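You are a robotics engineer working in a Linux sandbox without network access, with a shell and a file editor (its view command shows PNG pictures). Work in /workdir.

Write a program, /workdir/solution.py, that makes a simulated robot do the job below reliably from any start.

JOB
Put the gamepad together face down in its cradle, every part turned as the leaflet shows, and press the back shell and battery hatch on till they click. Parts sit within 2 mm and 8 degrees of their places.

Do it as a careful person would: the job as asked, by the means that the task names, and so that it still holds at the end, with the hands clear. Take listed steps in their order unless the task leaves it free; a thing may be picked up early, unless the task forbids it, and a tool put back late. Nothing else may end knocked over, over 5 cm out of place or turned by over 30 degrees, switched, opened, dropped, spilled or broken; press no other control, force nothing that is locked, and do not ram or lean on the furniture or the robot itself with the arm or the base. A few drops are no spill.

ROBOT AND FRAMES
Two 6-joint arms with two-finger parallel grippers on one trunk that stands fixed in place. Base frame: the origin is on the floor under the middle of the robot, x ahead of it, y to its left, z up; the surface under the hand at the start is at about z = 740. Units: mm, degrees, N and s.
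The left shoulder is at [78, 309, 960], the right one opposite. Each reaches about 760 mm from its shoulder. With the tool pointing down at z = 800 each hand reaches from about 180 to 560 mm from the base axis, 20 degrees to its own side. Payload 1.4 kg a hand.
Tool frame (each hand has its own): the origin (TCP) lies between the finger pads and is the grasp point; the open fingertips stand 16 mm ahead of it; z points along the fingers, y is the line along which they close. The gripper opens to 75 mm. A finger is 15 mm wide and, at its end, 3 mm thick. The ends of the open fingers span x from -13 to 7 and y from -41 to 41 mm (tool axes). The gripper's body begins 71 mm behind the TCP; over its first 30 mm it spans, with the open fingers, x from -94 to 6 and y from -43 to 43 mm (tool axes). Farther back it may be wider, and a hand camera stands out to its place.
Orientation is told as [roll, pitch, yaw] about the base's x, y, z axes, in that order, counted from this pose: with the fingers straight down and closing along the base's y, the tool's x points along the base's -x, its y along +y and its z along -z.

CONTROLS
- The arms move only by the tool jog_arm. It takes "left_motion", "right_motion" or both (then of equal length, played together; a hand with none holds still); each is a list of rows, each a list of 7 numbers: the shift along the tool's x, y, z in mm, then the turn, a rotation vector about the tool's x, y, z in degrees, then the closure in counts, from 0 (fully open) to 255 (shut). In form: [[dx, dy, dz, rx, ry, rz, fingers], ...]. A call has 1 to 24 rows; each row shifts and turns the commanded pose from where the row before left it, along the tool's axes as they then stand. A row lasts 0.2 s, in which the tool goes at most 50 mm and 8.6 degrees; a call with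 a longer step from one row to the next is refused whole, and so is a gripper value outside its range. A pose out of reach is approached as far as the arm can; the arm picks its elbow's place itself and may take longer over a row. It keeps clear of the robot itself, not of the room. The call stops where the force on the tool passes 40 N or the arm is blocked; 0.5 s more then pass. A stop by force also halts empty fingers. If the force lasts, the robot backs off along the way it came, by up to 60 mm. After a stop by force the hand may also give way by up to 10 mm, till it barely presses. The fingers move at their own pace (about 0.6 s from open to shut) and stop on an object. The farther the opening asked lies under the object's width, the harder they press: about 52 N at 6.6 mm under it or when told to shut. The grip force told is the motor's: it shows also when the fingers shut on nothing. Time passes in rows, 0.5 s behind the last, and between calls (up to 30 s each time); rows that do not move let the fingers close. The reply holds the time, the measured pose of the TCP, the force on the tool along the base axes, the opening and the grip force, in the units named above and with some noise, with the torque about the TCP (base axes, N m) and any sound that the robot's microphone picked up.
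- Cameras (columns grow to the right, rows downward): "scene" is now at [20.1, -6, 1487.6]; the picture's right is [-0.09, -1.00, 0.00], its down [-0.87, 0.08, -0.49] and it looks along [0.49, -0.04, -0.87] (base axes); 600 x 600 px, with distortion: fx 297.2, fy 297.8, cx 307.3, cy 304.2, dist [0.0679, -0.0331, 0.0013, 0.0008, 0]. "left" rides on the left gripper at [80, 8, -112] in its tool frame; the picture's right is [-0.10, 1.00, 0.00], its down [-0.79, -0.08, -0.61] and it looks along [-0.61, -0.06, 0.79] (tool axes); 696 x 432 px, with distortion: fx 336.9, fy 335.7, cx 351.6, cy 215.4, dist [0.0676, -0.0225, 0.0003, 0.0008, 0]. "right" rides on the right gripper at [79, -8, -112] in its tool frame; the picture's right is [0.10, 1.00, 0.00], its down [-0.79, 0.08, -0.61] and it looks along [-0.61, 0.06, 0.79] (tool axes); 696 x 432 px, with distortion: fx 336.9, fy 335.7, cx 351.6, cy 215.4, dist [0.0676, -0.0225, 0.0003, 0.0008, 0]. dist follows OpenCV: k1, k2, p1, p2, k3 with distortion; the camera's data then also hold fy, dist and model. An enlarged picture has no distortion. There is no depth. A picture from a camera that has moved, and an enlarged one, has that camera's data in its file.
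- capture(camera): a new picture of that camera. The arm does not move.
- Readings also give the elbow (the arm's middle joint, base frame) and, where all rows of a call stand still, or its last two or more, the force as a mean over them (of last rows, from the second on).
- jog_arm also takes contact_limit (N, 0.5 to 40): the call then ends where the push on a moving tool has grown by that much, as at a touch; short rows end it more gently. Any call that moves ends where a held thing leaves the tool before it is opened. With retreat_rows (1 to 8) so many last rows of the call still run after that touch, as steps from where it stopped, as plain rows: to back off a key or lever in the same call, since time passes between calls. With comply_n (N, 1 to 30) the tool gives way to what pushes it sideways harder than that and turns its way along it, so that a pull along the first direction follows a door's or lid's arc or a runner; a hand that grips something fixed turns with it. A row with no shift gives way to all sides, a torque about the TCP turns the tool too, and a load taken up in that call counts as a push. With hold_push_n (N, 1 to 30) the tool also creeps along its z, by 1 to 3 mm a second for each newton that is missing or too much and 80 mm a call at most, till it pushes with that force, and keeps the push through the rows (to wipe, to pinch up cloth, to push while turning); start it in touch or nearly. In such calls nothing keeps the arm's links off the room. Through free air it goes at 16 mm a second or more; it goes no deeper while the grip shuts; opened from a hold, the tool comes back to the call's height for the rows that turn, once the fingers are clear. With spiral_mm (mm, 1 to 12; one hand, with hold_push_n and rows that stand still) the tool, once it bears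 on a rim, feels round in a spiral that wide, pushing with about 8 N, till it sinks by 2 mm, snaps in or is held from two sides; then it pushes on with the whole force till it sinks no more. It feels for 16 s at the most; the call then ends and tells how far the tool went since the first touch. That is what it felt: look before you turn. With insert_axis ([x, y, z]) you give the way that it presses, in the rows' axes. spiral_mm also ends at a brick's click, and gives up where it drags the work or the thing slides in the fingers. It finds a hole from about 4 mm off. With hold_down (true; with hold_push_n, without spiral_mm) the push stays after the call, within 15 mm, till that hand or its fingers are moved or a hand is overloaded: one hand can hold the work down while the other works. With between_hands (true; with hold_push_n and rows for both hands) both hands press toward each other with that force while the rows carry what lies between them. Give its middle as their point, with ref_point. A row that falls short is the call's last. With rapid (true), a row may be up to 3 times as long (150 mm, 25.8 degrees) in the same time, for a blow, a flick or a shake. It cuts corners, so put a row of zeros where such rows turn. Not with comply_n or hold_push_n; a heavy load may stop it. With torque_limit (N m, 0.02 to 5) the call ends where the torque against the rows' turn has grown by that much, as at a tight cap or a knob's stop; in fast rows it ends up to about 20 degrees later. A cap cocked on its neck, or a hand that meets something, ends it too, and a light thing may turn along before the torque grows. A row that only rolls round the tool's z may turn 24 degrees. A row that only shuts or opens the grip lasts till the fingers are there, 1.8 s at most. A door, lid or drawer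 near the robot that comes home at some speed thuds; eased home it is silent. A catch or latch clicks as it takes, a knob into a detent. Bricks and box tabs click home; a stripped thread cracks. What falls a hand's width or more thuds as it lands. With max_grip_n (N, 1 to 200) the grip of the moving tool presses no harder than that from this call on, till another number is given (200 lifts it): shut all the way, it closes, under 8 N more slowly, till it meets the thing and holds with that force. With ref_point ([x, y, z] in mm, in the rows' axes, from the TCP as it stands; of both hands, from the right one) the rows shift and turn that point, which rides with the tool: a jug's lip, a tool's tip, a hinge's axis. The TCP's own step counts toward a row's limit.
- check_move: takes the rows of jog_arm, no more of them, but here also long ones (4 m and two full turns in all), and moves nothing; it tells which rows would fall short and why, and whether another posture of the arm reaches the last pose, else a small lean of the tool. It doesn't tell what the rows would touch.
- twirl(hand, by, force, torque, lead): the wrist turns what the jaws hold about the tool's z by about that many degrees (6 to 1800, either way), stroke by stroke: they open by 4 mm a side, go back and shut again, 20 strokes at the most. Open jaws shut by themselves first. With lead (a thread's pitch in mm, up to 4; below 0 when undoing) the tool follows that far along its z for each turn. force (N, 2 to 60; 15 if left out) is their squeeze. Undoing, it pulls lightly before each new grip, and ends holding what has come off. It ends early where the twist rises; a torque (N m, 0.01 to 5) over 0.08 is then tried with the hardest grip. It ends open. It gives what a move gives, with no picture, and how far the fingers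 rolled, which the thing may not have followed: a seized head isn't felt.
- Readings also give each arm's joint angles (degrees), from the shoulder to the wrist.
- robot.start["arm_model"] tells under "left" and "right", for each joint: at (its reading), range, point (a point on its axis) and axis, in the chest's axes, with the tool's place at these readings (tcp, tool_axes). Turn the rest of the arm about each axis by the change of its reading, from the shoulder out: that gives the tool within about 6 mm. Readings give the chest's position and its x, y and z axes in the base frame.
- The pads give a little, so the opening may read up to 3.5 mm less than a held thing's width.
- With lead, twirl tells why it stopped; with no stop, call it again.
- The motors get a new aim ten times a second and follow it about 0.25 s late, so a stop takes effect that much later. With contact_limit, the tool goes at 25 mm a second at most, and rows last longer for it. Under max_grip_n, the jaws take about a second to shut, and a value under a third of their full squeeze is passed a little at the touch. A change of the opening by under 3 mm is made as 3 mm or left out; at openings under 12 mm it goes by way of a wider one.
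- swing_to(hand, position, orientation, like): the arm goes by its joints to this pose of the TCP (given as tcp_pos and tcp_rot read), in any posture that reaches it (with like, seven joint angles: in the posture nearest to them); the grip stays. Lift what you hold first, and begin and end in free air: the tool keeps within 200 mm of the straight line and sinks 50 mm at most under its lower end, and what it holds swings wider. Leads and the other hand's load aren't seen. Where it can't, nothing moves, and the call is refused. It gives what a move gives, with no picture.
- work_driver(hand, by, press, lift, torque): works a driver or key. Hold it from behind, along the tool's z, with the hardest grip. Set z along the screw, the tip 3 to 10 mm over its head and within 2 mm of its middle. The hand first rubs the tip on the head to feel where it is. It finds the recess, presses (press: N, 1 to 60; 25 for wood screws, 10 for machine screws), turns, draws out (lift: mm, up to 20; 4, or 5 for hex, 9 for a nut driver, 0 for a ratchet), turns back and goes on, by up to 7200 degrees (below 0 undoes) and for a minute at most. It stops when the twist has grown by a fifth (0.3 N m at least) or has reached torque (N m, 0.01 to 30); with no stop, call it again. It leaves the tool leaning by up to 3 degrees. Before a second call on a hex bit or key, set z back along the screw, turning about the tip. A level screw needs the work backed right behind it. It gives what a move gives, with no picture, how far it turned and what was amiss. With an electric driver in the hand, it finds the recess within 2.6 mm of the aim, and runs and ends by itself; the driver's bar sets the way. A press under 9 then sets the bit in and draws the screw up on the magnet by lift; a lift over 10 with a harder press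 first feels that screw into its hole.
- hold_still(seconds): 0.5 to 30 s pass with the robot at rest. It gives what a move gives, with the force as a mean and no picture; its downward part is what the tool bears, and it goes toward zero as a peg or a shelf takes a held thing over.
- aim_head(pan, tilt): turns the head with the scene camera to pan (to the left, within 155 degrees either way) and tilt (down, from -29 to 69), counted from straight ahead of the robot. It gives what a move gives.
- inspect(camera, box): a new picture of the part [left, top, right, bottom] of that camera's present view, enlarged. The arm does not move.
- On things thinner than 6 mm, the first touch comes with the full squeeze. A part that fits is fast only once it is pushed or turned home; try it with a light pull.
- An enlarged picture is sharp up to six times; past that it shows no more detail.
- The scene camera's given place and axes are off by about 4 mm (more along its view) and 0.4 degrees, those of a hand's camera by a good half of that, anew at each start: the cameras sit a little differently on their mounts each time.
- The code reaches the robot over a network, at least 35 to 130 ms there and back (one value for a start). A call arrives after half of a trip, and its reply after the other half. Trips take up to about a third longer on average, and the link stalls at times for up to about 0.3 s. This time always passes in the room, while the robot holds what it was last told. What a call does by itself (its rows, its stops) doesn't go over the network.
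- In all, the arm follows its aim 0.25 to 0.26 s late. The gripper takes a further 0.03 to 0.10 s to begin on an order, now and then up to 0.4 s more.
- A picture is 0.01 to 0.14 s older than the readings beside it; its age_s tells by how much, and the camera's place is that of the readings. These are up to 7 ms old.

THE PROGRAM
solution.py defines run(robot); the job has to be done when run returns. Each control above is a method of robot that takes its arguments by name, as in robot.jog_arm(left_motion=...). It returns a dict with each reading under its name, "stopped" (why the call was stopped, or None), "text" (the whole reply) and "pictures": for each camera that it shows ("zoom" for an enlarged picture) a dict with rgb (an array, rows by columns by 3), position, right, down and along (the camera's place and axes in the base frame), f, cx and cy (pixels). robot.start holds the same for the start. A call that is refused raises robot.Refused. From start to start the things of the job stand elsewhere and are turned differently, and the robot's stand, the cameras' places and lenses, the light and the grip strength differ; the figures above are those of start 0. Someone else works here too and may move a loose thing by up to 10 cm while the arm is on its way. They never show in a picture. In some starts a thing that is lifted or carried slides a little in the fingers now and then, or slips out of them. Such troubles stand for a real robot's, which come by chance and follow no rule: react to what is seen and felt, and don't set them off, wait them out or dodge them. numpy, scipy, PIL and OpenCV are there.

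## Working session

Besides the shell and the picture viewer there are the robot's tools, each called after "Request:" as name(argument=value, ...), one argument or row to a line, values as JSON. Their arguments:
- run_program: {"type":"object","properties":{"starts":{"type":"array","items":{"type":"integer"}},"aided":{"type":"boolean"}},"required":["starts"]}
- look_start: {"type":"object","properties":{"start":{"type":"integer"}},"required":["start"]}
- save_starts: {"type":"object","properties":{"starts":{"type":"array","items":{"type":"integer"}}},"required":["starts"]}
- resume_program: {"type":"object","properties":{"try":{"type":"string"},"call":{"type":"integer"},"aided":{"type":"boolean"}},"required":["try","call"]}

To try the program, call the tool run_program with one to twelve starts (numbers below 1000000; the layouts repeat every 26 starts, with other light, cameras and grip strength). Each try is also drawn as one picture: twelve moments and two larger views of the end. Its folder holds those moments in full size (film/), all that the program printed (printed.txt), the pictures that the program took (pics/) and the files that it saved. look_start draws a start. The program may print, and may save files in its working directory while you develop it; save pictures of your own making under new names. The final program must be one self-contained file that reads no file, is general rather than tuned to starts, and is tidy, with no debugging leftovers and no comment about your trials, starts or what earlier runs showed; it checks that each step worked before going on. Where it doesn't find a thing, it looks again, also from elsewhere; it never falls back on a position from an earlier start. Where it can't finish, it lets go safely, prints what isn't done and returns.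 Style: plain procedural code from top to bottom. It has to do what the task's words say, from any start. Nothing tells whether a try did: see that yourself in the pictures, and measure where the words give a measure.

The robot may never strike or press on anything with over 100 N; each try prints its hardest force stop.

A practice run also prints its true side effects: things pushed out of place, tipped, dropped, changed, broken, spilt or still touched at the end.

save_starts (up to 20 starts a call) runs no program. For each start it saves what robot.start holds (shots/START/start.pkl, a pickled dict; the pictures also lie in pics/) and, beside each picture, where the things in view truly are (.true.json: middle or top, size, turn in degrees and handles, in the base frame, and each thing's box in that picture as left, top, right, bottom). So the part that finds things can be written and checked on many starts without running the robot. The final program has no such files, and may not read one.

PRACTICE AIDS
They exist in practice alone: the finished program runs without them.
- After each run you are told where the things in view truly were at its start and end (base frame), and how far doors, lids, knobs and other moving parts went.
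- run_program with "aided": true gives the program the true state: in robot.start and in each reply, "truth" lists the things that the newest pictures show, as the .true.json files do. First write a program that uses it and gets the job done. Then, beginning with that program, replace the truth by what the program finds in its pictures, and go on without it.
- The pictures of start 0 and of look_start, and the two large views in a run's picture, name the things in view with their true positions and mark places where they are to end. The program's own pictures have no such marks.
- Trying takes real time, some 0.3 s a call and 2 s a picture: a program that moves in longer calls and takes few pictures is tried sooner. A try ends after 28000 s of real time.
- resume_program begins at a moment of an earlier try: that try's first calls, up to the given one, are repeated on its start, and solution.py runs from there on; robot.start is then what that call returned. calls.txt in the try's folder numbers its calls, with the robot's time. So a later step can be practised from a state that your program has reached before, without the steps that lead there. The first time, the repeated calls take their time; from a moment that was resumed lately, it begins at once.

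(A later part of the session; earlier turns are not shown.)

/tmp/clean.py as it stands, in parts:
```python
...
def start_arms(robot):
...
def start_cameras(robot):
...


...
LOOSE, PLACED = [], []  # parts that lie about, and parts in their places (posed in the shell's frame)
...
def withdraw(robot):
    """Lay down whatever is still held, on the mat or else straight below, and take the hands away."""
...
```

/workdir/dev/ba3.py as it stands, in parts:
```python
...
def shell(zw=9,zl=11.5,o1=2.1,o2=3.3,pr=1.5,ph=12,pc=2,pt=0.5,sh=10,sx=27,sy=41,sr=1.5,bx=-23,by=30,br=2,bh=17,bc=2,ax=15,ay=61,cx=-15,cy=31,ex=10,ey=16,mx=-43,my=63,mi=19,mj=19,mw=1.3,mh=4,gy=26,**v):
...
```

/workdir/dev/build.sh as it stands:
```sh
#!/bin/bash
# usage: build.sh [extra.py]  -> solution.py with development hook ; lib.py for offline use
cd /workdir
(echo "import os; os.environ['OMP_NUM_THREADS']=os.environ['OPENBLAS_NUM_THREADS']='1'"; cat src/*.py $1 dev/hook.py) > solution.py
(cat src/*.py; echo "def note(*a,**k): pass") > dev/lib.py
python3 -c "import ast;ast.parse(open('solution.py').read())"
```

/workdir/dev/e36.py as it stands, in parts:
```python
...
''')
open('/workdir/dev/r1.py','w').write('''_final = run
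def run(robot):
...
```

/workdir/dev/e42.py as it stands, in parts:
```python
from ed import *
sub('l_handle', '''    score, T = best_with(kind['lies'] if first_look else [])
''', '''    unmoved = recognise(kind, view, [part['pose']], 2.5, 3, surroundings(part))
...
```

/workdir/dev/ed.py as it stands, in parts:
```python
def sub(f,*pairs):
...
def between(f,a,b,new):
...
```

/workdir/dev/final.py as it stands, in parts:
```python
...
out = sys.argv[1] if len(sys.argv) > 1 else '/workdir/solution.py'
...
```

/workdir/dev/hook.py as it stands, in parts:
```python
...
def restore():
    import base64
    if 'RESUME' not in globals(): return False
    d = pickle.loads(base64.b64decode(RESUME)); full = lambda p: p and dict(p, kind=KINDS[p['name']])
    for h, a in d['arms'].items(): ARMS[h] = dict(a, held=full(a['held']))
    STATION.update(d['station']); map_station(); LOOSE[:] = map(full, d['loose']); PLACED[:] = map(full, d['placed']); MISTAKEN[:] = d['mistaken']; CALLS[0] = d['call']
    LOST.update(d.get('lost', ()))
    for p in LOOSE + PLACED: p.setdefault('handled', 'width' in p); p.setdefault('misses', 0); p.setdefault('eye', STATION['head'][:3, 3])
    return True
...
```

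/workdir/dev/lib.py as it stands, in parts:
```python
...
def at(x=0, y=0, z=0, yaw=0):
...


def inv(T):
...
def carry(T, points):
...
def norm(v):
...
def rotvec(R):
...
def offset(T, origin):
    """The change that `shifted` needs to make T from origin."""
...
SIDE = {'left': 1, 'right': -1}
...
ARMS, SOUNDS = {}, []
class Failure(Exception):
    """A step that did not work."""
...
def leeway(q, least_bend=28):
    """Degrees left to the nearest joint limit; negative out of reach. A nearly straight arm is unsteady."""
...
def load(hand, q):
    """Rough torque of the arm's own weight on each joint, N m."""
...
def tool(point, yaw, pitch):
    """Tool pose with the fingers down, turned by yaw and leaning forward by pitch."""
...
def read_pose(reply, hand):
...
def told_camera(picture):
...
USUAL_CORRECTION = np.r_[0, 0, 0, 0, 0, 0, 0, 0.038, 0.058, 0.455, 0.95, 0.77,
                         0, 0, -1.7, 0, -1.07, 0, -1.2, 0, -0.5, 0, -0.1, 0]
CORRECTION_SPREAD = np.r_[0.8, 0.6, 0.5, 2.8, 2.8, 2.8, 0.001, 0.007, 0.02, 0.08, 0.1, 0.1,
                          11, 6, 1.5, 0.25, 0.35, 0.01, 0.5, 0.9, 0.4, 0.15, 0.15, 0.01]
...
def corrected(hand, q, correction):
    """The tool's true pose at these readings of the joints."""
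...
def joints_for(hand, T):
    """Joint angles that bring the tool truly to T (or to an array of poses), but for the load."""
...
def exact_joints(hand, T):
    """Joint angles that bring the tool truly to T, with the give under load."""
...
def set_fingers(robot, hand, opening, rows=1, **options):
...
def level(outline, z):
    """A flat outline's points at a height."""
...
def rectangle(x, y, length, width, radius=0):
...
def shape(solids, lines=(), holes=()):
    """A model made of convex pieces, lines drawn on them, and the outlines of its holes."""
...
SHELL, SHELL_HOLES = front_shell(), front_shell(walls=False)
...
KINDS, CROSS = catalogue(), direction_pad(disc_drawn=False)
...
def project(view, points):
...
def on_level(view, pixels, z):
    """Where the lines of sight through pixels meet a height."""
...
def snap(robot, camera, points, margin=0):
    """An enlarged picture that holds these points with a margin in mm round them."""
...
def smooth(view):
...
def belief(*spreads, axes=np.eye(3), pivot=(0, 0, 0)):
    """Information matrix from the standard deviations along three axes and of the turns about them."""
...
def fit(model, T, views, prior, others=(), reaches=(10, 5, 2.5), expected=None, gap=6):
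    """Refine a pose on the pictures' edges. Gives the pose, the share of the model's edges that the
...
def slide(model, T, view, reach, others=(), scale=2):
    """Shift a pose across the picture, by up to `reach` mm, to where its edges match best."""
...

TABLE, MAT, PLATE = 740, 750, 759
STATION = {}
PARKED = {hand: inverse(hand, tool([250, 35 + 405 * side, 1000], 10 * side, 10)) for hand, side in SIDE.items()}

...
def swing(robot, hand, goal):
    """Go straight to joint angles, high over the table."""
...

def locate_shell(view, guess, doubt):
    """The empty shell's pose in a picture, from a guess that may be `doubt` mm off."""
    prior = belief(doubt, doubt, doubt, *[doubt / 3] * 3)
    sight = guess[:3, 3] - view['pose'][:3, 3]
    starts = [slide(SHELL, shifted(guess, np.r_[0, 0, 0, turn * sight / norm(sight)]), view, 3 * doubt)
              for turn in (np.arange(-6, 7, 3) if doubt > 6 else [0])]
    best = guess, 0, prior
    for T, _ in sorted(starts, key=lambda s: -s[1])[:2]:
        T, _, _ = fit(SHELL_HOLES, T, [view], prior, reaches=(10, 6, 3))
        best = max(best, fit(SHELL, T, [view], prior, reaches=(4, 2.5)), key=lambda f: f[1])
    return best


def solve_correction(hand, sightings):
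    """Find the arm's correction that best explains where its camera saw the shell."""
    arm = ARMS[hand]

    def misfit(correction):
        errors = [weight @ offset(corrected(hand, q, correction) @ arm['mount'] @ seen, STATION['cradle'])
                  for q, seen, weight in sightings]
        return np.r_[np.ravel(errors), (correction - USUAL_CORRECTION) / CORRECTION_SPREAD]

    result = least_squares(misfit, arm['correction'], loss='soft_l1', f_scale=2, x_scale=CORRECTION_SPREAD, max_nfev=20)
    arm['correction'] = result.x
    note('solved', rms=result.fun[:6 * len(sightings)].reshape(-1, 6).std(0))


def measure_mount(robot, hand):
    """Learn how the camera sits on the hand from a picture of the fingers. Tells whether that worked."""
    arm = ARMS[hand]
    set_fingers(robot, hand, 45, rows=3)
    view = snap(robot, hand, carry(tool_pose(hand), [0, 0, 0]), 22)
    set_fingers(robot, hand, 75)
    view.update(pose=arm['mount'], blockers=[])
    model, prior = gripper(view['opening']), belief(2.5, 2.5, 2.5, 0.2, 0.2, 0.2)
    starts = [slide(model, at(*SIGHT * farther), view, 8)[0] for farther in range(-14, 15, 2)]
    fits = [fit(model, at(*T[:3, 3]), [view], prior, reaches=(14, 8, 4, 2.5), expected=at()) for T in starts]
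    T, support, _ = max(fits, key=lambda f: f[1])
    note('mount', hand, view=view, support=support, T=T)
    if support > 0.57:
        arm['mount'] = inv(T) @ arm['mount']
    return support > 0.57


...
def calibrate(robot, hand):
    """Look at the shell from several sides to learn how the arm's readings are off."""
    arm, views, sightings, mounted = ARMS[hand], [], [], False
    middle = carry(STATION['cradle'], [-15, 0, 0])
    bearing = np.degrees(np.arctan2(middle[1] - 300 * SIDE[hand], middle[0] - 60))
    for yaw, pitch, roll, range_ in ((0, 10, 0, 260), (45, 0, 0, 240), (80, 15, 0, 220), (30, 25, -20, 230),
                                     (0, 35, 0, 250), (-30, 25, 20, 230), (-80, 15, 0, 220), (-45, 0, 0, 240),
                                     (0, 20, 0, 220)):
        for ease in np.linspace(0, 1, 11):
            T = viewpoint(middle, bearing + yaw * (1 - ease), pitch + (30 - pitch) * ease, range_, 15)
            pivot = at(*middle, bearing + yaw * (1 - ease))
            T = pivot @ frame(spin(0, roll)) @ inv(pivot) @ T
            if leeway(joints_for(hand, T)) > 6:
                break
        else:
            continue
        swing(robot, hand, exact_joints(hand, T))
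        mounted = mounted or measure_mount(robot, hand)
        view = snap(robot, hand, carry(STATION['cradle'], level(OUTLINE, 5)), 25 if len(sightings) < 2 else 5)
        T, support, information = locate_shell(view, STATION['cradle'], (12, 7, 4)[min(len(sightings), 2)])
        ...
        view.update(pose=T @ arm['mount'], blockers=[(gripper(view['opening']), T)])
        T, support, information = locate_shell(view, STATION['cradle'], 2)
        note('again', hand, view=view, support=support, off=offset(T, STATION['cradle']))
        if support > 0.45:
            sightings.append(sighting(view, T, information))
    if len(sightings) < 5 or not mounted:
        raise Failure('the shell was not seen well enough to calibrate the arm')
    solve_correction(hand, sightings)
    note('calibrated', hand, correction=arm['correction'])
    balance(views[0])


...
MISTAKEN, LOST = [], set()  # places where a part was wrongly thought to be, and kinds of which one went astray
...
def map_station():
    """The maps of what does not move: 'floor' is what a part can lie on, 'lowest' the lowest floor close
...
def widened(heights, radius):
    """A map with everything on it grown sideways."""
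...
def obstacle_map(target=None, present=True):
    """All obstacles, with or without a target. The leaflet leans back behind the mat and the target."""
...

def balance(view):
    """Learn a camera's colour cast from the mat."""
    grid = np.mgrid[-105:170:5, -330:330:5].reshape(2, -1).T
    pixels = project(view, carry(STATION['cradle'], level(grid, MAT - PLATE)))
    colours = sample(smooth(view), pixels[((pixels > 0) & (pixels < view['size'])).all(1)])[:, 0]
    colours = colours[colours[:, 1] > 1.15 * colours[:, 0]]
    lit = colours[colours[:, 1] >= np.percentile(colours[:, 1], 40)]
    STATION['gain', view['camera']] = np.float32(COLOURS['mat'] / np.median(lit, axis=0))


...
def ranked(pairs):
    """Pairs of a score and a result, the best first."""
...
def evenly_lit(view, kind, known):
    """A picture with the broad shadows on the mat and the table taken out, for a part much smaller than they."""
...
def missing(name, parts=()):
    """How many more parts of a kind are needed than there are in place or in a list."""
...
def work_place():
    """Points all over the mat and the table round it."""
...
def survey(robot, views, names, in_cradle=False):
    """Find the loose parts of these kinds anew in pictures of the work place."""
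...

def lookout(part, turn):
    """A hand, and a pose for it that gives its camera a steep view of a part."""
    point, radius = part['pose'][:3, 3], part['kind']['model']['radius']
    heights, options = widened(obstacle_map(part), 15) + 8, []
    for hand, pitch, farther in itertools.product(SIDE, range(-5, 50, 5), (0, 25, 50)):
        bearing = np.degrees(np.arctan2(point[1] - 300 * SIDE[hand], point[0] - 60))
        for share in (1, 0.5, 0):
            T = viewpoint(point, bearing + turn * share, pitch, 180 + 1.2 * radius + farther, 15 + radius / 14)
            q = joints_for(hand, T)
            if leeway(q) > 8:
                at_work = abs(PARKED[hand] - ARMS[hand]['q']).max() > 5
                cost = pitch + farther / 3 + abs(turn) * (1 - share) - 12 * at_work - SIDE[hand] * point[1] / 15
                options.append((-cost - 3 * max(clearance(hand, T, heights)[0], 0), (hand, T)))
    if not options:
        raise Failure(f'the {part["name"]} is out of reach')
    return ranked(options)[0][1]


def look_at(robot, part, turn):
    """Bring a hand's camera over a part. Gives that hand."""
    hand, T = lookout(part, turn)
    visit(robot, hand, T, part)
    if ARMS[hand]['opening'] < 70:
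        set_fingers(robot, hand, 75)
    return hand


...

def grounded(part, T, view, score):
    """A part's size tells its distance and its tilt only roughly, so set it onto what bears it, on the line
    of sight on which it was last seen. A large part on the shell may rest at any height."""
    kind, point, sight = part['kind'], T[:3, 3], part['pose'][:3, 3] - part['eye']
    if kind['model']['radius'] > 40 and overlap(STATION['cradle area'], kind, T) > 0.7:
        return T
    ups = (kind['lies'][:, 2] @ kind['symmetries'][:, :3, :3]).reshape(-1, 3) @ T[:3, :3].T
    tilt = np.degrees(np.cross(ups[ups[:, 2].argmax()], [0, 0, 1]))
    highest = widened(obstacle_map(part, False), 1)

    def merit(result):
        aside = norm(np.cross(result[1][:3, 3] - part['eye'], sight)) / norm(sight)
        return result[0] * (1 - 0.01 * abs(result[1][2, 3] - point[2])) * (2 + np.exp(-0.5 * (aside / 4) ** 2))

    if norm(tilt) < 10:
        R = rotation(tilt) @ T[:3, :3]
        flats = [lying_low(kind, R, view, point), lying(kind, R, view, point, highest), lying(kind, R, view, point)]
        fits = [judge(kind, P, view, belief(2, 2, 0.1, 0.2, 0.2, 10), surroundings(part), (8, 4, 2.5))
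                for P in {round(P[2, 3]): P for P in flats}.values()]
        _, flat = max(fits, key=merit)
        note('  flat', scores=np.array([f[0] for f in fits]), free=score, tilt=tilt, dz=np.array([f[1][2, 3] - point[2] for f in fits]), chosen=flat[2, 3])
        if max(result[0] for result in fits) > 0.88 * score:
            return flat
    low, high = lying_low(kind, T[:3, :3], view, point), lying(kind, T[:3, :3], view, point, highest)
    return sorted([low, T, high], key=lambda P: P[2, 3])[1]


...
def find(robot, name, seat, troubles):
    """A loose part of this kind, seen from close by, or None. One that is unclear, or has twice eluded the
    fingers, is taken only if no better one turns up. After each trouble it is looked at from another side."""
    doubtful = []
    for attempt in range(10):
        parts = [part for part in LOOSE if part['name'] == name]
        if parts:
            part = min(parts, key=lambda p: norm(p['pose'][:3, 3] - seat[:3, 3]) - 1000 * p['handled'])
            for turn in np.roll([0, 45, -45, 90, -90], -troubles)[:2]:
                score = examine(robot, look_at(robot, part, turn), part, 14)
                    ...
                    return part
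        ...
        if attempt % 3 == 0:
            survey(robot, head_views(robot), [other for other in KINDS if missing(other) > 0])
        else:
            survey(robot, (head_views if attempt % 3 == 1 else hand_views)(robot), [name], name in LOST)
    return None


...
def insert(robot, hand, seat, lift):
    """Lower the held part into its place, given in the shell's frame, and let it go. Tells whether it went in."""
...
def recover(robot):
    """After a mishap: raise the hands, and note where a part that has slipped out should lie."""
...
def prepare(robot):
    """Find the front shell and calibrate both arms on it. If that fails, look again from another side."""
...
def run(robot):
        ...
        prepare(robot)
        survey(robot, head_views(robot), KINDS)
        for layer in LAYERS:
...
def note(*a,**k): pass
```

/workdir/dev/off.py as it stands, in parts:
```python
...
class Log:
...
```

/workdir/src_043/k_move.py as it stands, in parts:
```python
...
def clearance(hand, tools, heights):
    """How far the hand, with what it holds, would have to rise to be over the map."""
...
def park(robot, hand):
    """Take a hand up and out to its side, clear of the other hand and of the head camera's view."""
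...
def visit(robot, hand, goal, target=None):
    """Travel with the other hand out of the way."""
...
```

```bash
cd /workdir; cat dev/off.py; cat dev/ts.py; cd dev; python3 - <<'E'
import pickle,glob
from lib import *
rows=[]
for f in glob.glob('../shots/*/start.pkl'):
    d=pickle.load(open(f,'rb')); r=[]
    for h in SIDE:
        p=d['pictures'][h]; M=inv(read_pose(d,h))@told_camera(p)
        r+= [*M[:3,3],*M[:3,2],p['f'],*p['rgb'].shape[:2],*d[h+'_tcp_pos'],d[h+'_grip_width']]
    r+=[*d['pictures']['scene']['rgb'].shape[:2],*d['chest position']]
    rows.append(r)
rows=np.array(rows); np.set_printoptions(precision=2,suppress=True,linewidth=200)
print(rows.min(0)); print(rows.max(0))
E
```

```text
import os; os.environ['OMP_NUM_THREADS']=os.environ['OPENBLAS_NUM_THREADS']='1'
import lib, pickle, glob, json, sys, time
from lib import *
from mont import mont, gam
np.set_printoptions(precision=2,suppress=True,linewidth=220)
for f in glob.glob('/workdir/pics/m*.png'): os.remove(f) if time.time()-os.path.getmtime(f)>45 else 0
def rundir(run): return run if run.startswith('/') else sorted(glob.glob(f'/workdir/runs/{run}*'))[0]
class Log:
    def __init__(s,run):
        s.dir=rundir(run); s.d=pickle.load(open(s.dir+'/log.pkl','rb')); s.views=s.d['views']; s.notes=s.d['notes']; s.files=sorted(glob.glob(s.dir+'/pics/*_zoom.png'),key=lambda f:int(os.path.basename(f).split('_')[0]))
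    def __getitem__(s,n):
        v=dict(s.views[n]); v['rgb']=cv2.imread(s.files[n])[...,::-1].copy()
        v['blockers']=[(gripper(v['opening']),v['tool'])] if 'tool' in v else []
        return v
    def items(s,n):
        M={'shell':SHELL,'holes':SHELL_HOLES,**{k:v['model'] for k,v in getattr(lib,'KINDS',{}).items()}}
        return [(M[name],T) for m,w,its in s.notes if m==n for name,T in its if name in M]
    def restore(s):
        for h,a in s.d['arms'].items(): ARMS[h]=dict(a,held=None)
        STATION.update(s.d['station'])
def draw(view,items,g=0.7,others=(),im=None):
    im=gam(view['rgb'],g) if im is None else im; cols=[(255,0,0),(0,255,255),(255,255,0),(255,0,255)]
    for k,(M,T) in enumerate(items):
        P,D=edge_points(M,T,view,others,gap=4,most=1200)
        if len(P):
            for u,v in project(view,carry(T,P)): cv2.circle(im,(int(round(u*16)),int(round(v*16))),8,cols[k%4],-1,cv2.LINE_AA,4)
    return im
def p6(T): return np.r_[T[:3,3],rotvec(T[:3,:3])]
def ortho(view,T,z,xr,yr,s=5,g=0.6,grid=10):
    """x up, y left"""
    xs=np.arange(xr[1],xr[0],-1/s); ys=np.arange(yr[1],yr[0],-1/s); Y,X=np.meshgrid(ys,xs)
    uv=project(view,carry(T,np.c_[X.ravel(),Y.ravel(),np.full(X.size,z)])).reshape(*X.shape,2).astype(np.float32)
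    im=gam(cv2.remap(view['rgb'],uv,None,cv2.INTER_CUBIC),g)
    for x in range(int(np.ceil(xr[0]/grid))*grid,xr[1],grid):
        for y in range(int(np.ceil(yr[0]/grid))*grid,yr[1],grid):
            cv2.drawMarker(im,(int((yr[1]-y)*s),int((xr[1]-x)*s)),(255,0,0) if x and y else (0,255,255),cv2.MARKER_CROSS,5)
    return im
if __name__=='__main__':
    L=Log(sys.argv[1]); ids=[]
    for a in sys.argv[2].split(','): ids+=list(range(int(a.split('-')[0]),int(a.split('-')[-1])+1))
    cols=int(sys.argv[3]) if len(sys.argv)>3 else 3; sc=float(sys.argv[4]) if len(sys.argv)>4 else 0.66
    mont([draw(L[i],L.items(i) if len(sys.argv)<=5 else []) for i in ids],cols,sc=sc,labels=ids)
from off import *
import lib
SH=[(0,0),(-100,0),(-100,100),(0,0),(0,-50),(-100,100),(-50,50),(0,0),(-100,150),(0,150),(50,50),(0,0),(-50,100)]
def mosaic(V,point):
    """virtual 6x picture about a point, from the tiles"""
    v=dict(V[0]); v={k:x for k,x in v.items() if k in('camera','pose','f','size','centre','blockers')}
    c=project(v,point)[0]; v['centre']=v['centre']-(c-300).round(); im=np.zeros((600,600,3),np.uint8)
    for t in V:
        d=v['centre']-t['centre']*v['f']/t['f']; k=v['f']/t['f']; A=np.float32([[k,0,d[0]],[0,k,d[1]]])
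        m=cv2.warpAffine(np.ones((600,600),np.uint8),A,(600,600),flags=cv2.INTER_NEAREST); m=cv2.erode(m,np.ones((3,3)))>0
        im[m]=cv2.warpAffine(t['rgb'],A,(600,600),flags=cv2.INTER_CUBIC)[m]
    v['rgb']=im; return v
def one(s,verbose=False):
    L=Log(f'014_start{s}'); L.restore(); STATION['cradle'][2,3]=PLATE; [a.update(correction=USUAL_CORRECTION) for a in ARMS.values()]; STATION['shell']=STATION['cradle']; balance(L[0]); map_station(); V=[L[i] for i in range(2,10)]; it=iter(V); LOOSE.clear()
    lib.snap=lambda r,c,p,m=0: mosaic(V,p); lib.park=lambda *a:0; C=[]
    lib.note=lambda *w,**k: C.append((w[1],k['score'],k['T'],k['colour'],k['view']))
    t=time.time(); survey(None,V,list(KINDS)); t=time.time()-t
    return L,V,C,list(LOOSE),t
def crop(view,M,T,r=None):
    c=project(view,T[:3,3])[0]; r=int(M['radius']*pixels_per_mm(view,T[:3,3])*1.5)+4; k=120/(2*r)
    v=dict(view,f=view['f']*k,centre=(view['centre']-c)*k+60,size=np.array([120,120]))
    v['rgb']=cv2.warpAffine(view['rgb'],np.float32([[k,0,60-c[0]*k],[0,k,60-c[1]*k]]),(120,120),flags=cv2.INTER_CUBIC)
    return draw(v,[(M,T)],0.7)
def job(s):
    L,V,C,parts,t=one(s); truth={}; pickle.dump([(p['name'],p['pose'],p['score']) for p in parts],open(f'/tmp/survey{s}.pkl','wb'))
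    for c,ts in L.d['truth']:
        for x in ts: truth[x['name'],tuple(x['centre'])]=x
    off=STATION['cradle'][:3,3]-[473.5+SH[s][0],-30+SH[s][1],759]; out=[]; bad=[]; cols={}
    for p in parts:
        pos=p['pose'][:3,3]-off; x=min(truth.values(),key=lambda x:norm(pos-x['centre'])); d=norm(pos-x['centre']); tilt=np.degrees(np.arccos(p['pose'][2,2].clip(-1,1)))
        v=[c[4] for c in C if c[2] is p['pose']][0]
        flag=(d>9 or (p['name'].split()[-1] not in x['name']) or (abs(tilt-x['tilt'])>12 and p['name']!='cell' and not (p['name'][:5]=='shoul' and tilt>168))) and p['name'] not in('back shell','hatch') and not (p['name']=='cell' and d>30 and abs(p['pose'][2,1])<0.3)
        if flag or p['score']<0.45: out.append(f"{p['name']} sc{p['score']:.2f} d{d:.0f} t{tilt:.0f}/{x['tilt']}"); im=crop(v,p['kind']['model'],p['pose']); cv2.putText(im,f"{s} {p['name'][:6]}",(2,10),0,0.4,(255,255,0)); bad.append(im)
        k=p['kind']; T=p['pose']; up=(k['normals']@T[2,:3]>0.6); up[up]=in_sight(k['model'],T,v,k['skin'][up],())
        for n,c in COLOURS.items():
            m=up&(k['tints']==c).all(1)
            if m.sum()>2 and not flag: cols.setdefault(n,[]).append(np.median(sample(smooth(v),project(v,carry(T,k['skin'][m])))[:,0]*STATION['gain','scene'],0))
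    rej=[f'{c[0][:6]}{c[1]:.2f}' for c in C if not any(c[2] is p['pose'] for p in parts) and c[1]>0.38]
    return f'{s}: n={len(parts)} cands={len(C)} {t:.0f}s | '+'; '.join(out)+' | rej '+' '.join(rej),bad,cols
if __name__=='__main__':
    from multiprocessing import Pool
    R=Pool(2).map(job,[int(a) for a in sys.argv[1].split(',')] if len(sys.argv)>1 else [0,2,3,4,5,6,7,8,9,10,11,12])
    for r in R: print(r[0])
    if '-c' in sys.argv:
        for n in COLOURS:
            a=np.array(sum((r[2].get(n,[]) for r in R),[]))
            if len(a): d=np.log(a+12); print(n,np.median(a,0).round(),(d-d.mean(1)[:,None]).std(0),d.mean(1).std().round(2),end='; ')
    B=sum((r[1] for r in R),[])
    if B: mont(B[:66],11)
[  78.63    6.67 -112.97   -0.61   -0.06    0.79  336.9   432.    696.    225.4   149.9   964.2    74.9    77.73   -9.77 -112.27   -0.61    0.06    0.79  336.9   432.    696.    257.1  -422.3
  964.9    74.9   600.    600.     -0.3    -0.2   959.8 ]
[  80.55    8.81 -111.92   -0.61   -0.06    0.79  336.9   432.    696.    347.1   501.8  1027.     75.2    81.26   -5.92 -111.03   -0.61    0.06    0.79  336.9   432.    696.    366.4   -26.8
 1030.7    75.2   600.    600.      0.3     0.2   960.2 ]
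```

```bash
cd /workdir; cat dev/ed.py; cat src/m_run.py | head -22; sed -n '/^def turn_head/,/^def viewpoint/p' src/g_station.py; sed -n '/^def work_place/,$p' src/i_find.py
```

```text
def sub(f,*pairs):
    f=f if '/' in f else __import__('glob').glob('/workdir/src/'+f+'*')[0]
    s=open(f).read()
    for a,b in zip(pairs[::2],pairs[1::2]):
        assert a in s,(f,a)
        s=s.replace(a,b)
    open(f,'w').write(s)
def between(f,a,b,new):
    f=f if '/' in f else __import__('glob').glob('/workdir/src/'+f+'*')[0]
    s=open(f).read(); i=s.index(a); j=s.index(b,i+1) if b else len(s)
    open(f,'w').write(s[:i]+new+s[j:])
# ---------------------------------------------------------------- the job

def prepare(robot):
    """Find the front shell and calibrate both arms on it. If that fails, look again from another side."""
    for pan in (20, -20, 0):
        try:
            for hand in SIDE:
                swing(robot, hand, PARKED[hand])
            find_shell(robot)
            for hand in SIDE:
                calibrate(robot, hand)
                swing(robot, hand, PARKED[hand])
            return
        except Failure as trouble:  # note
            note('TROUBLE', trouble)
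            turn_head(robot, pan)
    raise Failure('the front shell was not seen clearly enough')


def withdraw(robot):
    """Lay down whatever is still held, on the mat or else straight below, and take the hands away."""
    for hand in holding():
def turn_head(robot, pan):
    robot.aim_head(pan=pan, tilt=60)
    STATION['head'] = told_camera(robot.capture(camera='scene')['pictures']['scene'])


def find_shell(robot):
    """The front shell is the largest pale thing on the green mat."""
    view = snap(robot, 'scene', level(rectangle(450, 0, 500, 1000), MAT))
    r, g, b = np.moveaxis(smooth(view), 2, 0)
    green = cv2.morphologyEx(np.uint8((g > 1.15 * r + 2) & (b > r) & (b < 1.1 * g)), cv2.MORPH_OPEN, np.ones((3, 3)))
    if not green.any():
        raise Failure('the mat was not found')
    outline = max(cv2.findContours(green, cv2.RETR_EXTERNAL, cv2.CHAIN_APPROX_SIMPLE)[0], key=cv2.contourArea)
    mat = cv2.fillPoly(np.zeros_like(green), [cv2.convexHull(outline)], 1) > 0
    pale = mat & (r > 0.85 * g) & (g > 1.1 * np.median(g[mat]))
    if not pale.any():
        raise Failure('the mat is empty')
    _, _, stats, centres = cv2.connectedComponentsWithStats(np.uint8(pale))
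    middle = on_level(view, centres[1 + stats[1:, cv2.CC_STAT_AREA].argmax()], PLATE)[0]
    overview, view = view, snap(robot, 'scene', middle, 125)
    tries = [slide(SHELL, at(*middle, yaw) @ at(x=14), view, 20) for yaw in range(-20, 21, 4)]
    T = max(tries, key=lambda t: t[1])[0]
    T = at(*on_level(view, project(view, T[:3, 3]), PLATE)[0], rotvec(T[:3, :3])[2])
    prior = belief(5, 5, 0.01, 0.01, 0.01, 3)
    T, _, _ = fit(SHELL_HOLES, T, [view], prior, reaches=(6, 3))
    T, support, _ = fit(SHELL, T, [view], prior, reaches=(2.5, 2))
    note('shell', support, T)
    if support < 0.3:
        raise Failure('the front shell was not found')
    STATION['cradle'] = STATION['shell'] = T
    balance(overview)
    map_station()


def viewpoint(point, yaw, pitch, range_, over):
def work_place():
    """Points all over the mat and the table round it."""
    return carry(STATION['cradle'], level(list(itertools.product((-80, 140), (240, 40, -160, -340))), 0))


def head_views(robot):
    for hand in SIDE:
        park(robot, hand)
    return [snap(robot, 'scene', point) for point in work_place()]


def survey(robot, views, names, in_cradle=False):
    """Find the loose parts of these kinds anew in pictures of the work place."""
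    LOOSE[:] = [part for part in LOOSE if part['name'] not in names]
    claimed, seen = STATION['fixed'] * (STATION['fixed'] > PLATE + 20), []
    for part in LOOSE:
        stamp(claimed, part['kind']['model']['solids'], part['pose'])
    known = [(part['kind']['model'], part['pose']) for part in LOOSE] + [(TRUNK, at())]
    known += [(gripper(75), tool_pose(hand)) for hand in SIDE] * (views[0]['camera'] == 'scene')
    known += [(CRADLE, STATION['cradle'])] * (not in_cradle)
    for name in [name for name in KINDS if name in names]:
        kind, radius = KINDS[name], KINDS[name]['model']['radius']
        known += [(kind['model'], STATION['shell'] @ part['pose']) for part in PLACED if part['name'] == name]
        sure, tiles = 0.56 if radius < 30 else 0.43, [evenly_lit(view, kind, known) for view in views]
        mistaken = [place for other, place in MISTAKEN if other == name]
        for point in candidates(kind, tiles, known)[:12 + len(mistaken)]:
            if missing(name, LOOSE + [part for part in seen if part['score'] > sure]) <= 0:
                break
            view = min(tiles, key=lambda v: abs(project(v, point) / v['size'] - 0.5).max())
            room = (view['size'] / 2 - abs(project(view, point) - view['size'] / 2)).min() / pixels_per_mm(view, point)
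            if view['camera'] == 'scene' and (radius > 50 or room < 1.2 * radius):
                view = evenly_lit(snap(robot, 'scene', point, 1.6 * radius), kind, known)
            poses = [lying(kind, R, view, point) for R in kind['lies']]
            score, T = recognise(kind, view, poses, min(radius * 0.7, 14) + radius ** 2 / 130, 2)
            T = lying(kind, T[:3, :3], view, T[:3, 3])
            score *= credit(name, T, in_cradle) * 0.6 ** sum(norm(T[:3, 3] - place) < radius for place in mistaken)
            note('candidate', name, view=view, items=[(kind['model'], T)], score=score, T=T, colour=colour_match(kind, T, view))
            apart = [norm(T[:3, 3] - part['pose'][:3, 3]) > radius / 2 for part in seen]
            if all(far or part['score'] <= score for part, far in zip(seen, apart)):
                seen = [part for part, far in zip(seen, apart) if far or part['name'] != name]
                seen.append(dict(name=name, kind=kind, pose=T, score=score, eye=view['pose'][:3, 3],
                                 handled=False, misses=0))
        known += [(kind['model'], part['pose']) for part in seen if part['name'] == name and part['score'] > sure]
    for part in sorted(seen, key=lambda p: -p['score']):
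        free = 1 - overlap(claimed, part['kind'], part['pose'])
        if missing(part['name'], LOOSE) > 0 and part['score'] * free > 0.2:
            LOOSE.append(part)
            stamp(claimed, part['kind']['model']['solids'], part['pose'])
```

```bash
cd /workdir; cat > dev/e43.py <<'E'
import sys; sys.path.insert(0,'/workdir/dev')
from ed import *
between('g_station', 'def turn_head', 'def locate_shell', '''def bearing(hand, point):
    return np.degrees(np.arctan2(point[1] - 300 * SIDE[hand], point[0] - 60))


def viewpoint(point, yaw, pitch, range_, over):
    """The tool pose from which the hand's camera sees a point so many degrees over its axis."""
    T = tool([0, 0, 0], yaw, pitch)
    angle = np.radians(37.6 - over)
    T[:3, 3] = point - carry(T, [80 - range_ * np.sin(angle), 0, range_ * np.cos(angle) - 112])
    return T


def spot_shell(view):
    """The middle of the front shell, which is the largest pale thing on the green mat."""
    r, g, b = np.moveaxis(smooth(view), 2, 0)
    green = cv2.morphologyEx(np.uint8((g > 1.15 * r + 2) & (b > r) & (b < 1.1 * g)), cv2.MORPH_OPEN, np.ones((3, 3)))
    if not green.any():
        raise Failure('the mat was not found')
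    outline = max(cv2.findContours(green, cv2.RETR_EXTERNAL, cv2.CHAIN_APPROX_SIMPLE)[0], key=cv2.contourArea)
    mat = cv2.fillPoly(np.zeros_like(green), [cv2.convexHull(outline)], 1) > 0
    pale = mat & (r > 0.85 * g) & (g > 1.1 * np.median(g[mat]))
    if not pale.any():
        raise Failure('the mat is empty')
    _, _, stats, centres = cv2.connectedComponentsWithStats(np.uint8(pale))
    return on_level(view, centres[1 + stats[1:, cv2.CC_STAT_AREA].argmax()], PLATE)[0]


def rough_shell(view, middle):
    """The front shell's pose, roughly, from its middle."""
    tries = [slide(SHELL, at(*middle, yaw) @ at(x=14), view, 20) for yaw in range(-20, 21, 4)]
    T = max(tries, key=lambda t: t[1])[0]
    return at(*on_level(view, project(view, T[:3, 3]), PLATE)[0], rotvec(T[:3, :3])[2])


def shell_from_above(robot):
    """The front shell's pose as the scene camera sees it."""
    overview = snap(robot, 'scene', level(rectangle(*AHEAD[:2], 500, 1000), MAT))
    middle = spot_shell(overview)
    view, prior = snap(robot, 'scene', middle, 125), belief(5, 5, 0.01, 0.01, 0.01, 3)
    T, _, _ = fit(SHELL_HOLES, rough_shell(view, middle), [view], prior, reaches=(6, 3))
    T, support, _ = fit(SHELL, T, [view], prior, reaches=(2.5, 2))
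    note('shell', support, T)
    if support < 0.3:
        raise Failure('the front shell was not found')
    balance(overview, T)
    return T


def shell_by_hand(robot, hand):
    """The front shell's rough pose as a hand's camera sees it, moving in on it from high over the table."""
    middle = AHEAD
    for range_ in (420, 360, 300):
        swing(robot, hand, exact_joints(hand, viewpoint(middle, bearing(hand, middle), 15, range_, 15)))
        view = snap(robot, hand, middle, range_ / 2)
        middle = spot_shell(view)
        note('spotted', hand, view=view, middle=middle)
    return rough_shell(view, middle)


''')
between('g_station', 'def solve_correction', 'def measure_mount', '''def solve_correction(hand, sightings):
    """Find the arm's correction that best explains where its camera saw the shell. The hand that found the
    shell corrects the shell's place as well."""
    arm, freedom = ARMS[hand], (30, 30, 10) if hand == STATION['scout'] else ()
    usual, spread = np.r_[USUAL_CORRECTION, np.zeros(len(freedom))], np.r_[CORRECTION_SPREAD, freedom]

    def unpack(values):
        correction, moved = np.split(values, [len(USUAL_CORRECTION)])
        return correction, STATION['cradle'] @ at(*moved[:2], yaw=moved[2:].sum())

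    def misfit(values):
        correction, cradle = unpack(values)
        errors = [weight @ offset(corrected(hand, q, correction) @ arm['mount'] @ seen, cradle)
                  for q, seen, weight in sightings]
        return np.r_[np.ravel(errors), (values - usual) / spread]

    start = np.r_[arm['correction'], np.zeros(len(freedom))]
    result = least_squares(misfit, start, loss='soft_l1', f_scale=2, x_scale=spread, max_nfev=20)
    arm['correction'], STATION['cradle'] = unpack(result.x)


''')
sub('g_station',
 "TABLE, MAT, PLATE = 740, 750, 759\n", "TABLE, MAT, PLATE = 740, 750, 759\nAHEAD = np.array([450, 0, MAT])  # the middle of the table between the arms\n",
 """    middle = carry(STATION['cradle'], [-15, 0, 0])
    bearing = np.degrees(np.arctan2(middle[1] - 300 * SIDE[hand], middle[0] - 60))
""", """    middle = carry(STATION['cradle'], [-15, 0, 0])
""",
 """            T = viewpoint(middle, bearing + yaw * (1 - ease), pitch + (30 - pitch) * ease, range_, 15)
            pivot = at(*middle, bearing + yaw * (1 - ease))
""", """            heading = bearing(hand, middle) + yaw * (1 - ease)
            T, pivot = viewpoint(middle, heading, pitch + (30 - pitch) * ease, range_, 15), at(*middle, heading)
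""",
 "    balance(views[0])\n", "    balance(views[0], STATION['cradle'])\n",
 "note('calibrated', hand, correction=arm['correction'])", "note('calibrated', hand, correction=arm['correction'], cradle=STATION['cradle'])")
sub('i_find', "def balance(view):", "def balance(view, cradle):",
 "    pixels = project(view, carry(STATION['cradle'], level(grid, MAT - PLATE)))", "    pixels = project(view, carry(cradle, level(grid, MAT - PLATE)))")
between('i_find', 'def work_place', 'def survey', '''def work_place(xs, ys):
    """A grid of points on the mat and the table round it."""
    return carry(STATION['cradle'], level([(x, y) for y in ys for x in xs], 0))


def head_views(robot):
    """Pictures of the work place by the scene camera."""
    for hand in SIDE:
        park(robot, hand)
    return [snap(robot, 'scene', point) for point in work_place((-80, 140), (240, 40, -160, -340))]


def hand_view(robot, point, margin, turn=0):
    """A list with a hand's picture of a place, which is empty if no hand gets there."""
    try:
        hand = hover(robot, point, 250 + margin, 18, turn)
    except Failure:
        recover(robot)
        return []
    return [snap(robot, hand, point, margin)]


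def hand_views(robot, turn=0):
    """Pictures of the work place by the hands' cameras."""
    points = work_place((-140, -30, 80, 190), range(280, -400, -130))
    return [view for point in points for view in hand_view(robot, point, 85, turn)]


def usual_views(robot):
    return head_views(robot) if STATION['scout'] == 'scene' else hand_views(robot)


''')
sub('i_find', """            if view['camera'] == 'scene' and (radius > 50 or room < 1.2 * radius):
                view = evenly_lit(snap(robot, 'scene', point, 1.6 * radius), kind, known)
""", """            if view['camera'] == 'scene' and (radius > 50 or room < 1.2 * radius):
                view = evenly_lit(snap(robot, 'scene', point, 1.6 * radius), kind, known)
            elif radius > 50:
                view = (hand_view(robot, point, 1.6 * radius) or [view])[0]
""")
between('l_handle', 'def lookout', 'def grounded', '''def look_at(robot, part, turn):
    """Bring a hand's camera over a part. Gives that hand."""
    radius = part['kind']['model']['radius']
    return hover(robot, part['pose'][:3, 3], 180 + 1.2 * radius, 15 + radius / 14, turn, part)


''')
s=open('/workdir/src/k_move.py').read().rstrip('\n')+'''


def lookout(point, range_, over, turn, target):
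    """A hand, and a pose for it that gives its camera a steep view of a point."""
    heights, options = widened(obstacle_map(target), 15) + 8, []
    for hand, pitch, farther, share in itertools.product(SIDE, range(-5, 50, 5), (0, 25, 50), (1, 0.5, 0)):
        T = viewpoint(point, bearing(hand, point) + turn * share, pitch, range_ + farther, over)
        if leeway(joints_for(hand, T)) > 8:
            at_work = abs(PARKED[hand] - ARMS[hand]['q']).max() > 5
            cost = pitch + farther / 3 + abs(turn) * (1 - share) - 12 * at_work - SIDE[hand] * point[1] / 15
            options.append((-cost - 3 * max(clearance(hand, T, heights)[0], 0), (hand, T)))
    if not options:
        raise Failure('no hand gets a view of a place')
    return ranked(options)[0][1]


def hover(robot, point, range_, over, turn, target=None):
    """Bring an open hand's camera over a point. Gives that hand."""
    hand, T = lookout(point, range_, over, turn, target)
    visit(robot, hand, T, target)
    if ARMS[hand]['opening'] < 70:
        set_fingers(robot, hand, 75)
    return hand


'''
open('/workdir/src/k_move.py','w').write(s)
sub('l_handle', """            survey(robot, head_views(robot), [other for other in KINDS if missing(other) > 0])
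        else:
            survey(robot, (head_views if attempt % 3 == 1 else hand_views)(robot), [name], name in LOST)
""", """            survey(robot, usual_views(robot), [other for other in KINDS if missing(other) > 0])
        else:
            views = usual_views(robot) if attempt % 3 == 1 else hand_views(robot, 30 * (-1) ** attempt)
            survey(robot, views, [name], name in LOST)
""")
between('m_run', 'def prepare', 'def withdraw', '''def prepare(robot):
    """Find the front shell and calibrate both arms on it. The scene camera is the first to look for it, if it
    is near enough; otherwise, or if that fails, one hand's camera does so, and then the other's."""
    near = norm(STATION['head'][:3, 3] - AHEAD) < 1200
    for scout in ['scene'] * int(near) + list(SIDE):
        with contextlib.suppress(Failure):
            for hand in SIDE:
                ARMS[hand]['correction'] = USUAL_CORRECTION
                swing(robot, hand, PARKED[hand])
            STATION.update(scout=scout, cradle=shell_by_hand(robot, scout) if scout in SIDE else shell_from_above(robot))
            for hand in sorted(SIDE, key=lambda hand: hand != scout):
                calibrate(robot, hand)
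                swing(robot, hand, PARKED[hand])
            STATION['shell'] = STATION['cradle']
            map_station()
            return
    raise Failure('the front shell was not seen clearly enough')


''')
sub('m_run', "survey(robot, head_views(robot), KINDS)", "survey(robot, usual_views(robot), KINDS)")
E
python3 dev/e43.py; tail -c 200 src_043/k_move.py | cat -A | tail -4; python3 dev/final.py /tmp/clean.py; sed -i "s/    STATION.update(d\['station'\]); map_station()/    STATION['scout'] = 'scene'; STATION.update(d['station']); map_station()/" dev/hook.py; dev/build.sh dev/r1.py
cd dev; cat > t43.py <<'E'
from off import *
import lib
L=Log('042_start36'); L.restore()
for a in ARMS.values(): a.update(correction=USUAL_CORRECTION)
for h in SIDE: ARMS[h].update(q=PARKED[h],opening=75)
for cx,cy in ((373,70),(373,-30),(473,-80),(523,20),(473,120)):
    STATION['cradle']=STATION['shell']=at(cx,cy,PLATE); map_station(); out=[]
    for p in work_place((-140, -30, 80, 190), range(280, -400, -130)):
        try:
            h,T=lookout(p,335,18,0,None); out.append(f'{h[0]}{np.degrees(np.arccos(-T[2,2])):.0f}')
        except Failure: out.append('--')
    print(cx,cy,' '.join(out))
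    for h in SIDE:
        m=np.array([cx-15,cy,PLATE])
        print('   ',h,[round(float(leeway(joints_for(h,viewpoint(p,bearing(h,p),15,r,15))))) for p,r in ((AHEAD,420),(m,360),(m,300))], viewpoint(AHEAD,bearing(h,AHEAD),15,420,15)[:3,3])
E
python3 t43.py
```

```text
def visit(robot, hand, goal, target=None):$
    """Travel with the other hand out of the way."""$
    park(robot, 'left' if hand == 'right' else 'right')$
    travel(robot, hand, goal, target)$
unused globals: set()
long 2206 121 STATION.update(scout=scout, cradle=shell_by_hand(robot, scou
2245 lines
373 70 l5 l5 l5 l10 l5 l5 l5 l10 l5 l0 l5 l15 r5 r0 r10 r15 r5 r5 r5 r10 r5 r5 r0 r10
    left [22, 32, 43] [331.11  91.46 995.28]
    right [22, 30, 37] [331.11 -91.46 995.28]
373 -30 l5 l5 l5 l10 l5 l0 l5 l15 r0 r5 r10 r20 r5 r0 r5 r15 r5 r5 r0 r10 r5 r5 r5 r10
    left [22, 31, 40] [331.11  91.46 995.28]
    right [22, 32, 42] [331.11 -91.46 995.28]
473 -80 l5 l5 l10 l20 l0 l5 l15 l25 r0 r5 r15 r25 r5 r5 r10 r20 r5 r0 r10 r20 r5 r5 r10 r25
    left [22, 22, 26] [331.11  91.46 995.28]
    right [22, 31, 39] [331.11 -91.46 995.28]
523 20 l0 l5 l15 l25 l0 l5 l15 l30 l5 l10 l20 l35 r0 r10 r20 r30 r0 r5 r15 r25 r0 r5 r15 r25
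    left [22, 25, 31] [331.11  91.46 995.28]
    right [22, 22, 26] [331.11 -91.46 995.28]
473 120 l5 l5 l10 l20 l5 l0 l10 l20 l0 l5 l10 l25 l5 l10 l15 l30 r0 r5 r10 r25 r5 r0 r10 r20
    left [22, 31, 40] [331.11  91.46 995.28]
    right [22, 16, 14] [331.11 -91.46 995.28]
```

```bash
cd /workdir; python3 - <<'E'
import sys; sys.path.insert(0,'dev')
from ed import *
between('g_station', 'def solve_correction', 'def measure_mount', '''def solve_correction(hand, sightings):
    """Find the arm's correction that best explains where its camera saw the shell. A hand that has found the
    shell itself corrects the shell's x, y and yaw as well."""
    arm, cradle = ARMS[hand], STATION['cradle']
    usual = np.r_[USUAL_CORRECTION, 0, 0, 0]
    spread = np.r_[CORRECTION_SPREAD, (30, 30, 10) if hand == STATION['scout'] else [0.001] * 3]

    def unpack(values):
        return values[:-3], cradle @ at(*values[-3:-1], yaw=values[-1])

    def misfit(values):
        correction, shell = unpack(values)
        errors = [weight @ offset(corrected(hand, q, correction) @ arm['mount'] @ seen, shell)
                  for q, seen, weight in sightings]
        return np.r_[np.ravel(errors), (values - usual) / spread]

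    start = np.r_[arm['correction'], 0, 0, 0]
    result = least_squares(misfit, start, loss='soft_l1', f_scale=2, x_scale=spread, max_nfev=20)
    arm['correction'], STATION['cradle'] = unpack(result.x)


''')
sub('m_run', """            STATION.update(scout=scout, cradle=shell_by_hand(robot, scout) if scout in SIDE else shell_from_above(robot))
""", """            STATION['scout'] = scout
            STATION['cradle'] = shell_by_hand(robot, scout) if scout in SIDE else shell_from_above(robot)
""")
E
python3 dev/final.py /tmp/clean.py
cat > dev/r11.py <<'E'
def shell_from_above(robot):
    raise Failure('forced')
def run(robot):
    start_arms(robot)
    start_cameras(robot)
    prepare(robot)
    note('prepared', STATION['scout'], STATION['cradle'])
    survey(robot, usual_views(robot), KINDS)
    for part in LOOSE:
        note('LOOSE', part['name'], score=part['score'], T=part['pose'])
    pickle.dump([(p['name'], p['pose'], p['score']) for p in LOOSE], open('loose.pkl', 'wb'))
    withdraw(robot)
E
dev/build.sh dev/r11.py
```

```text
unused globals: set()
2246 lines
```

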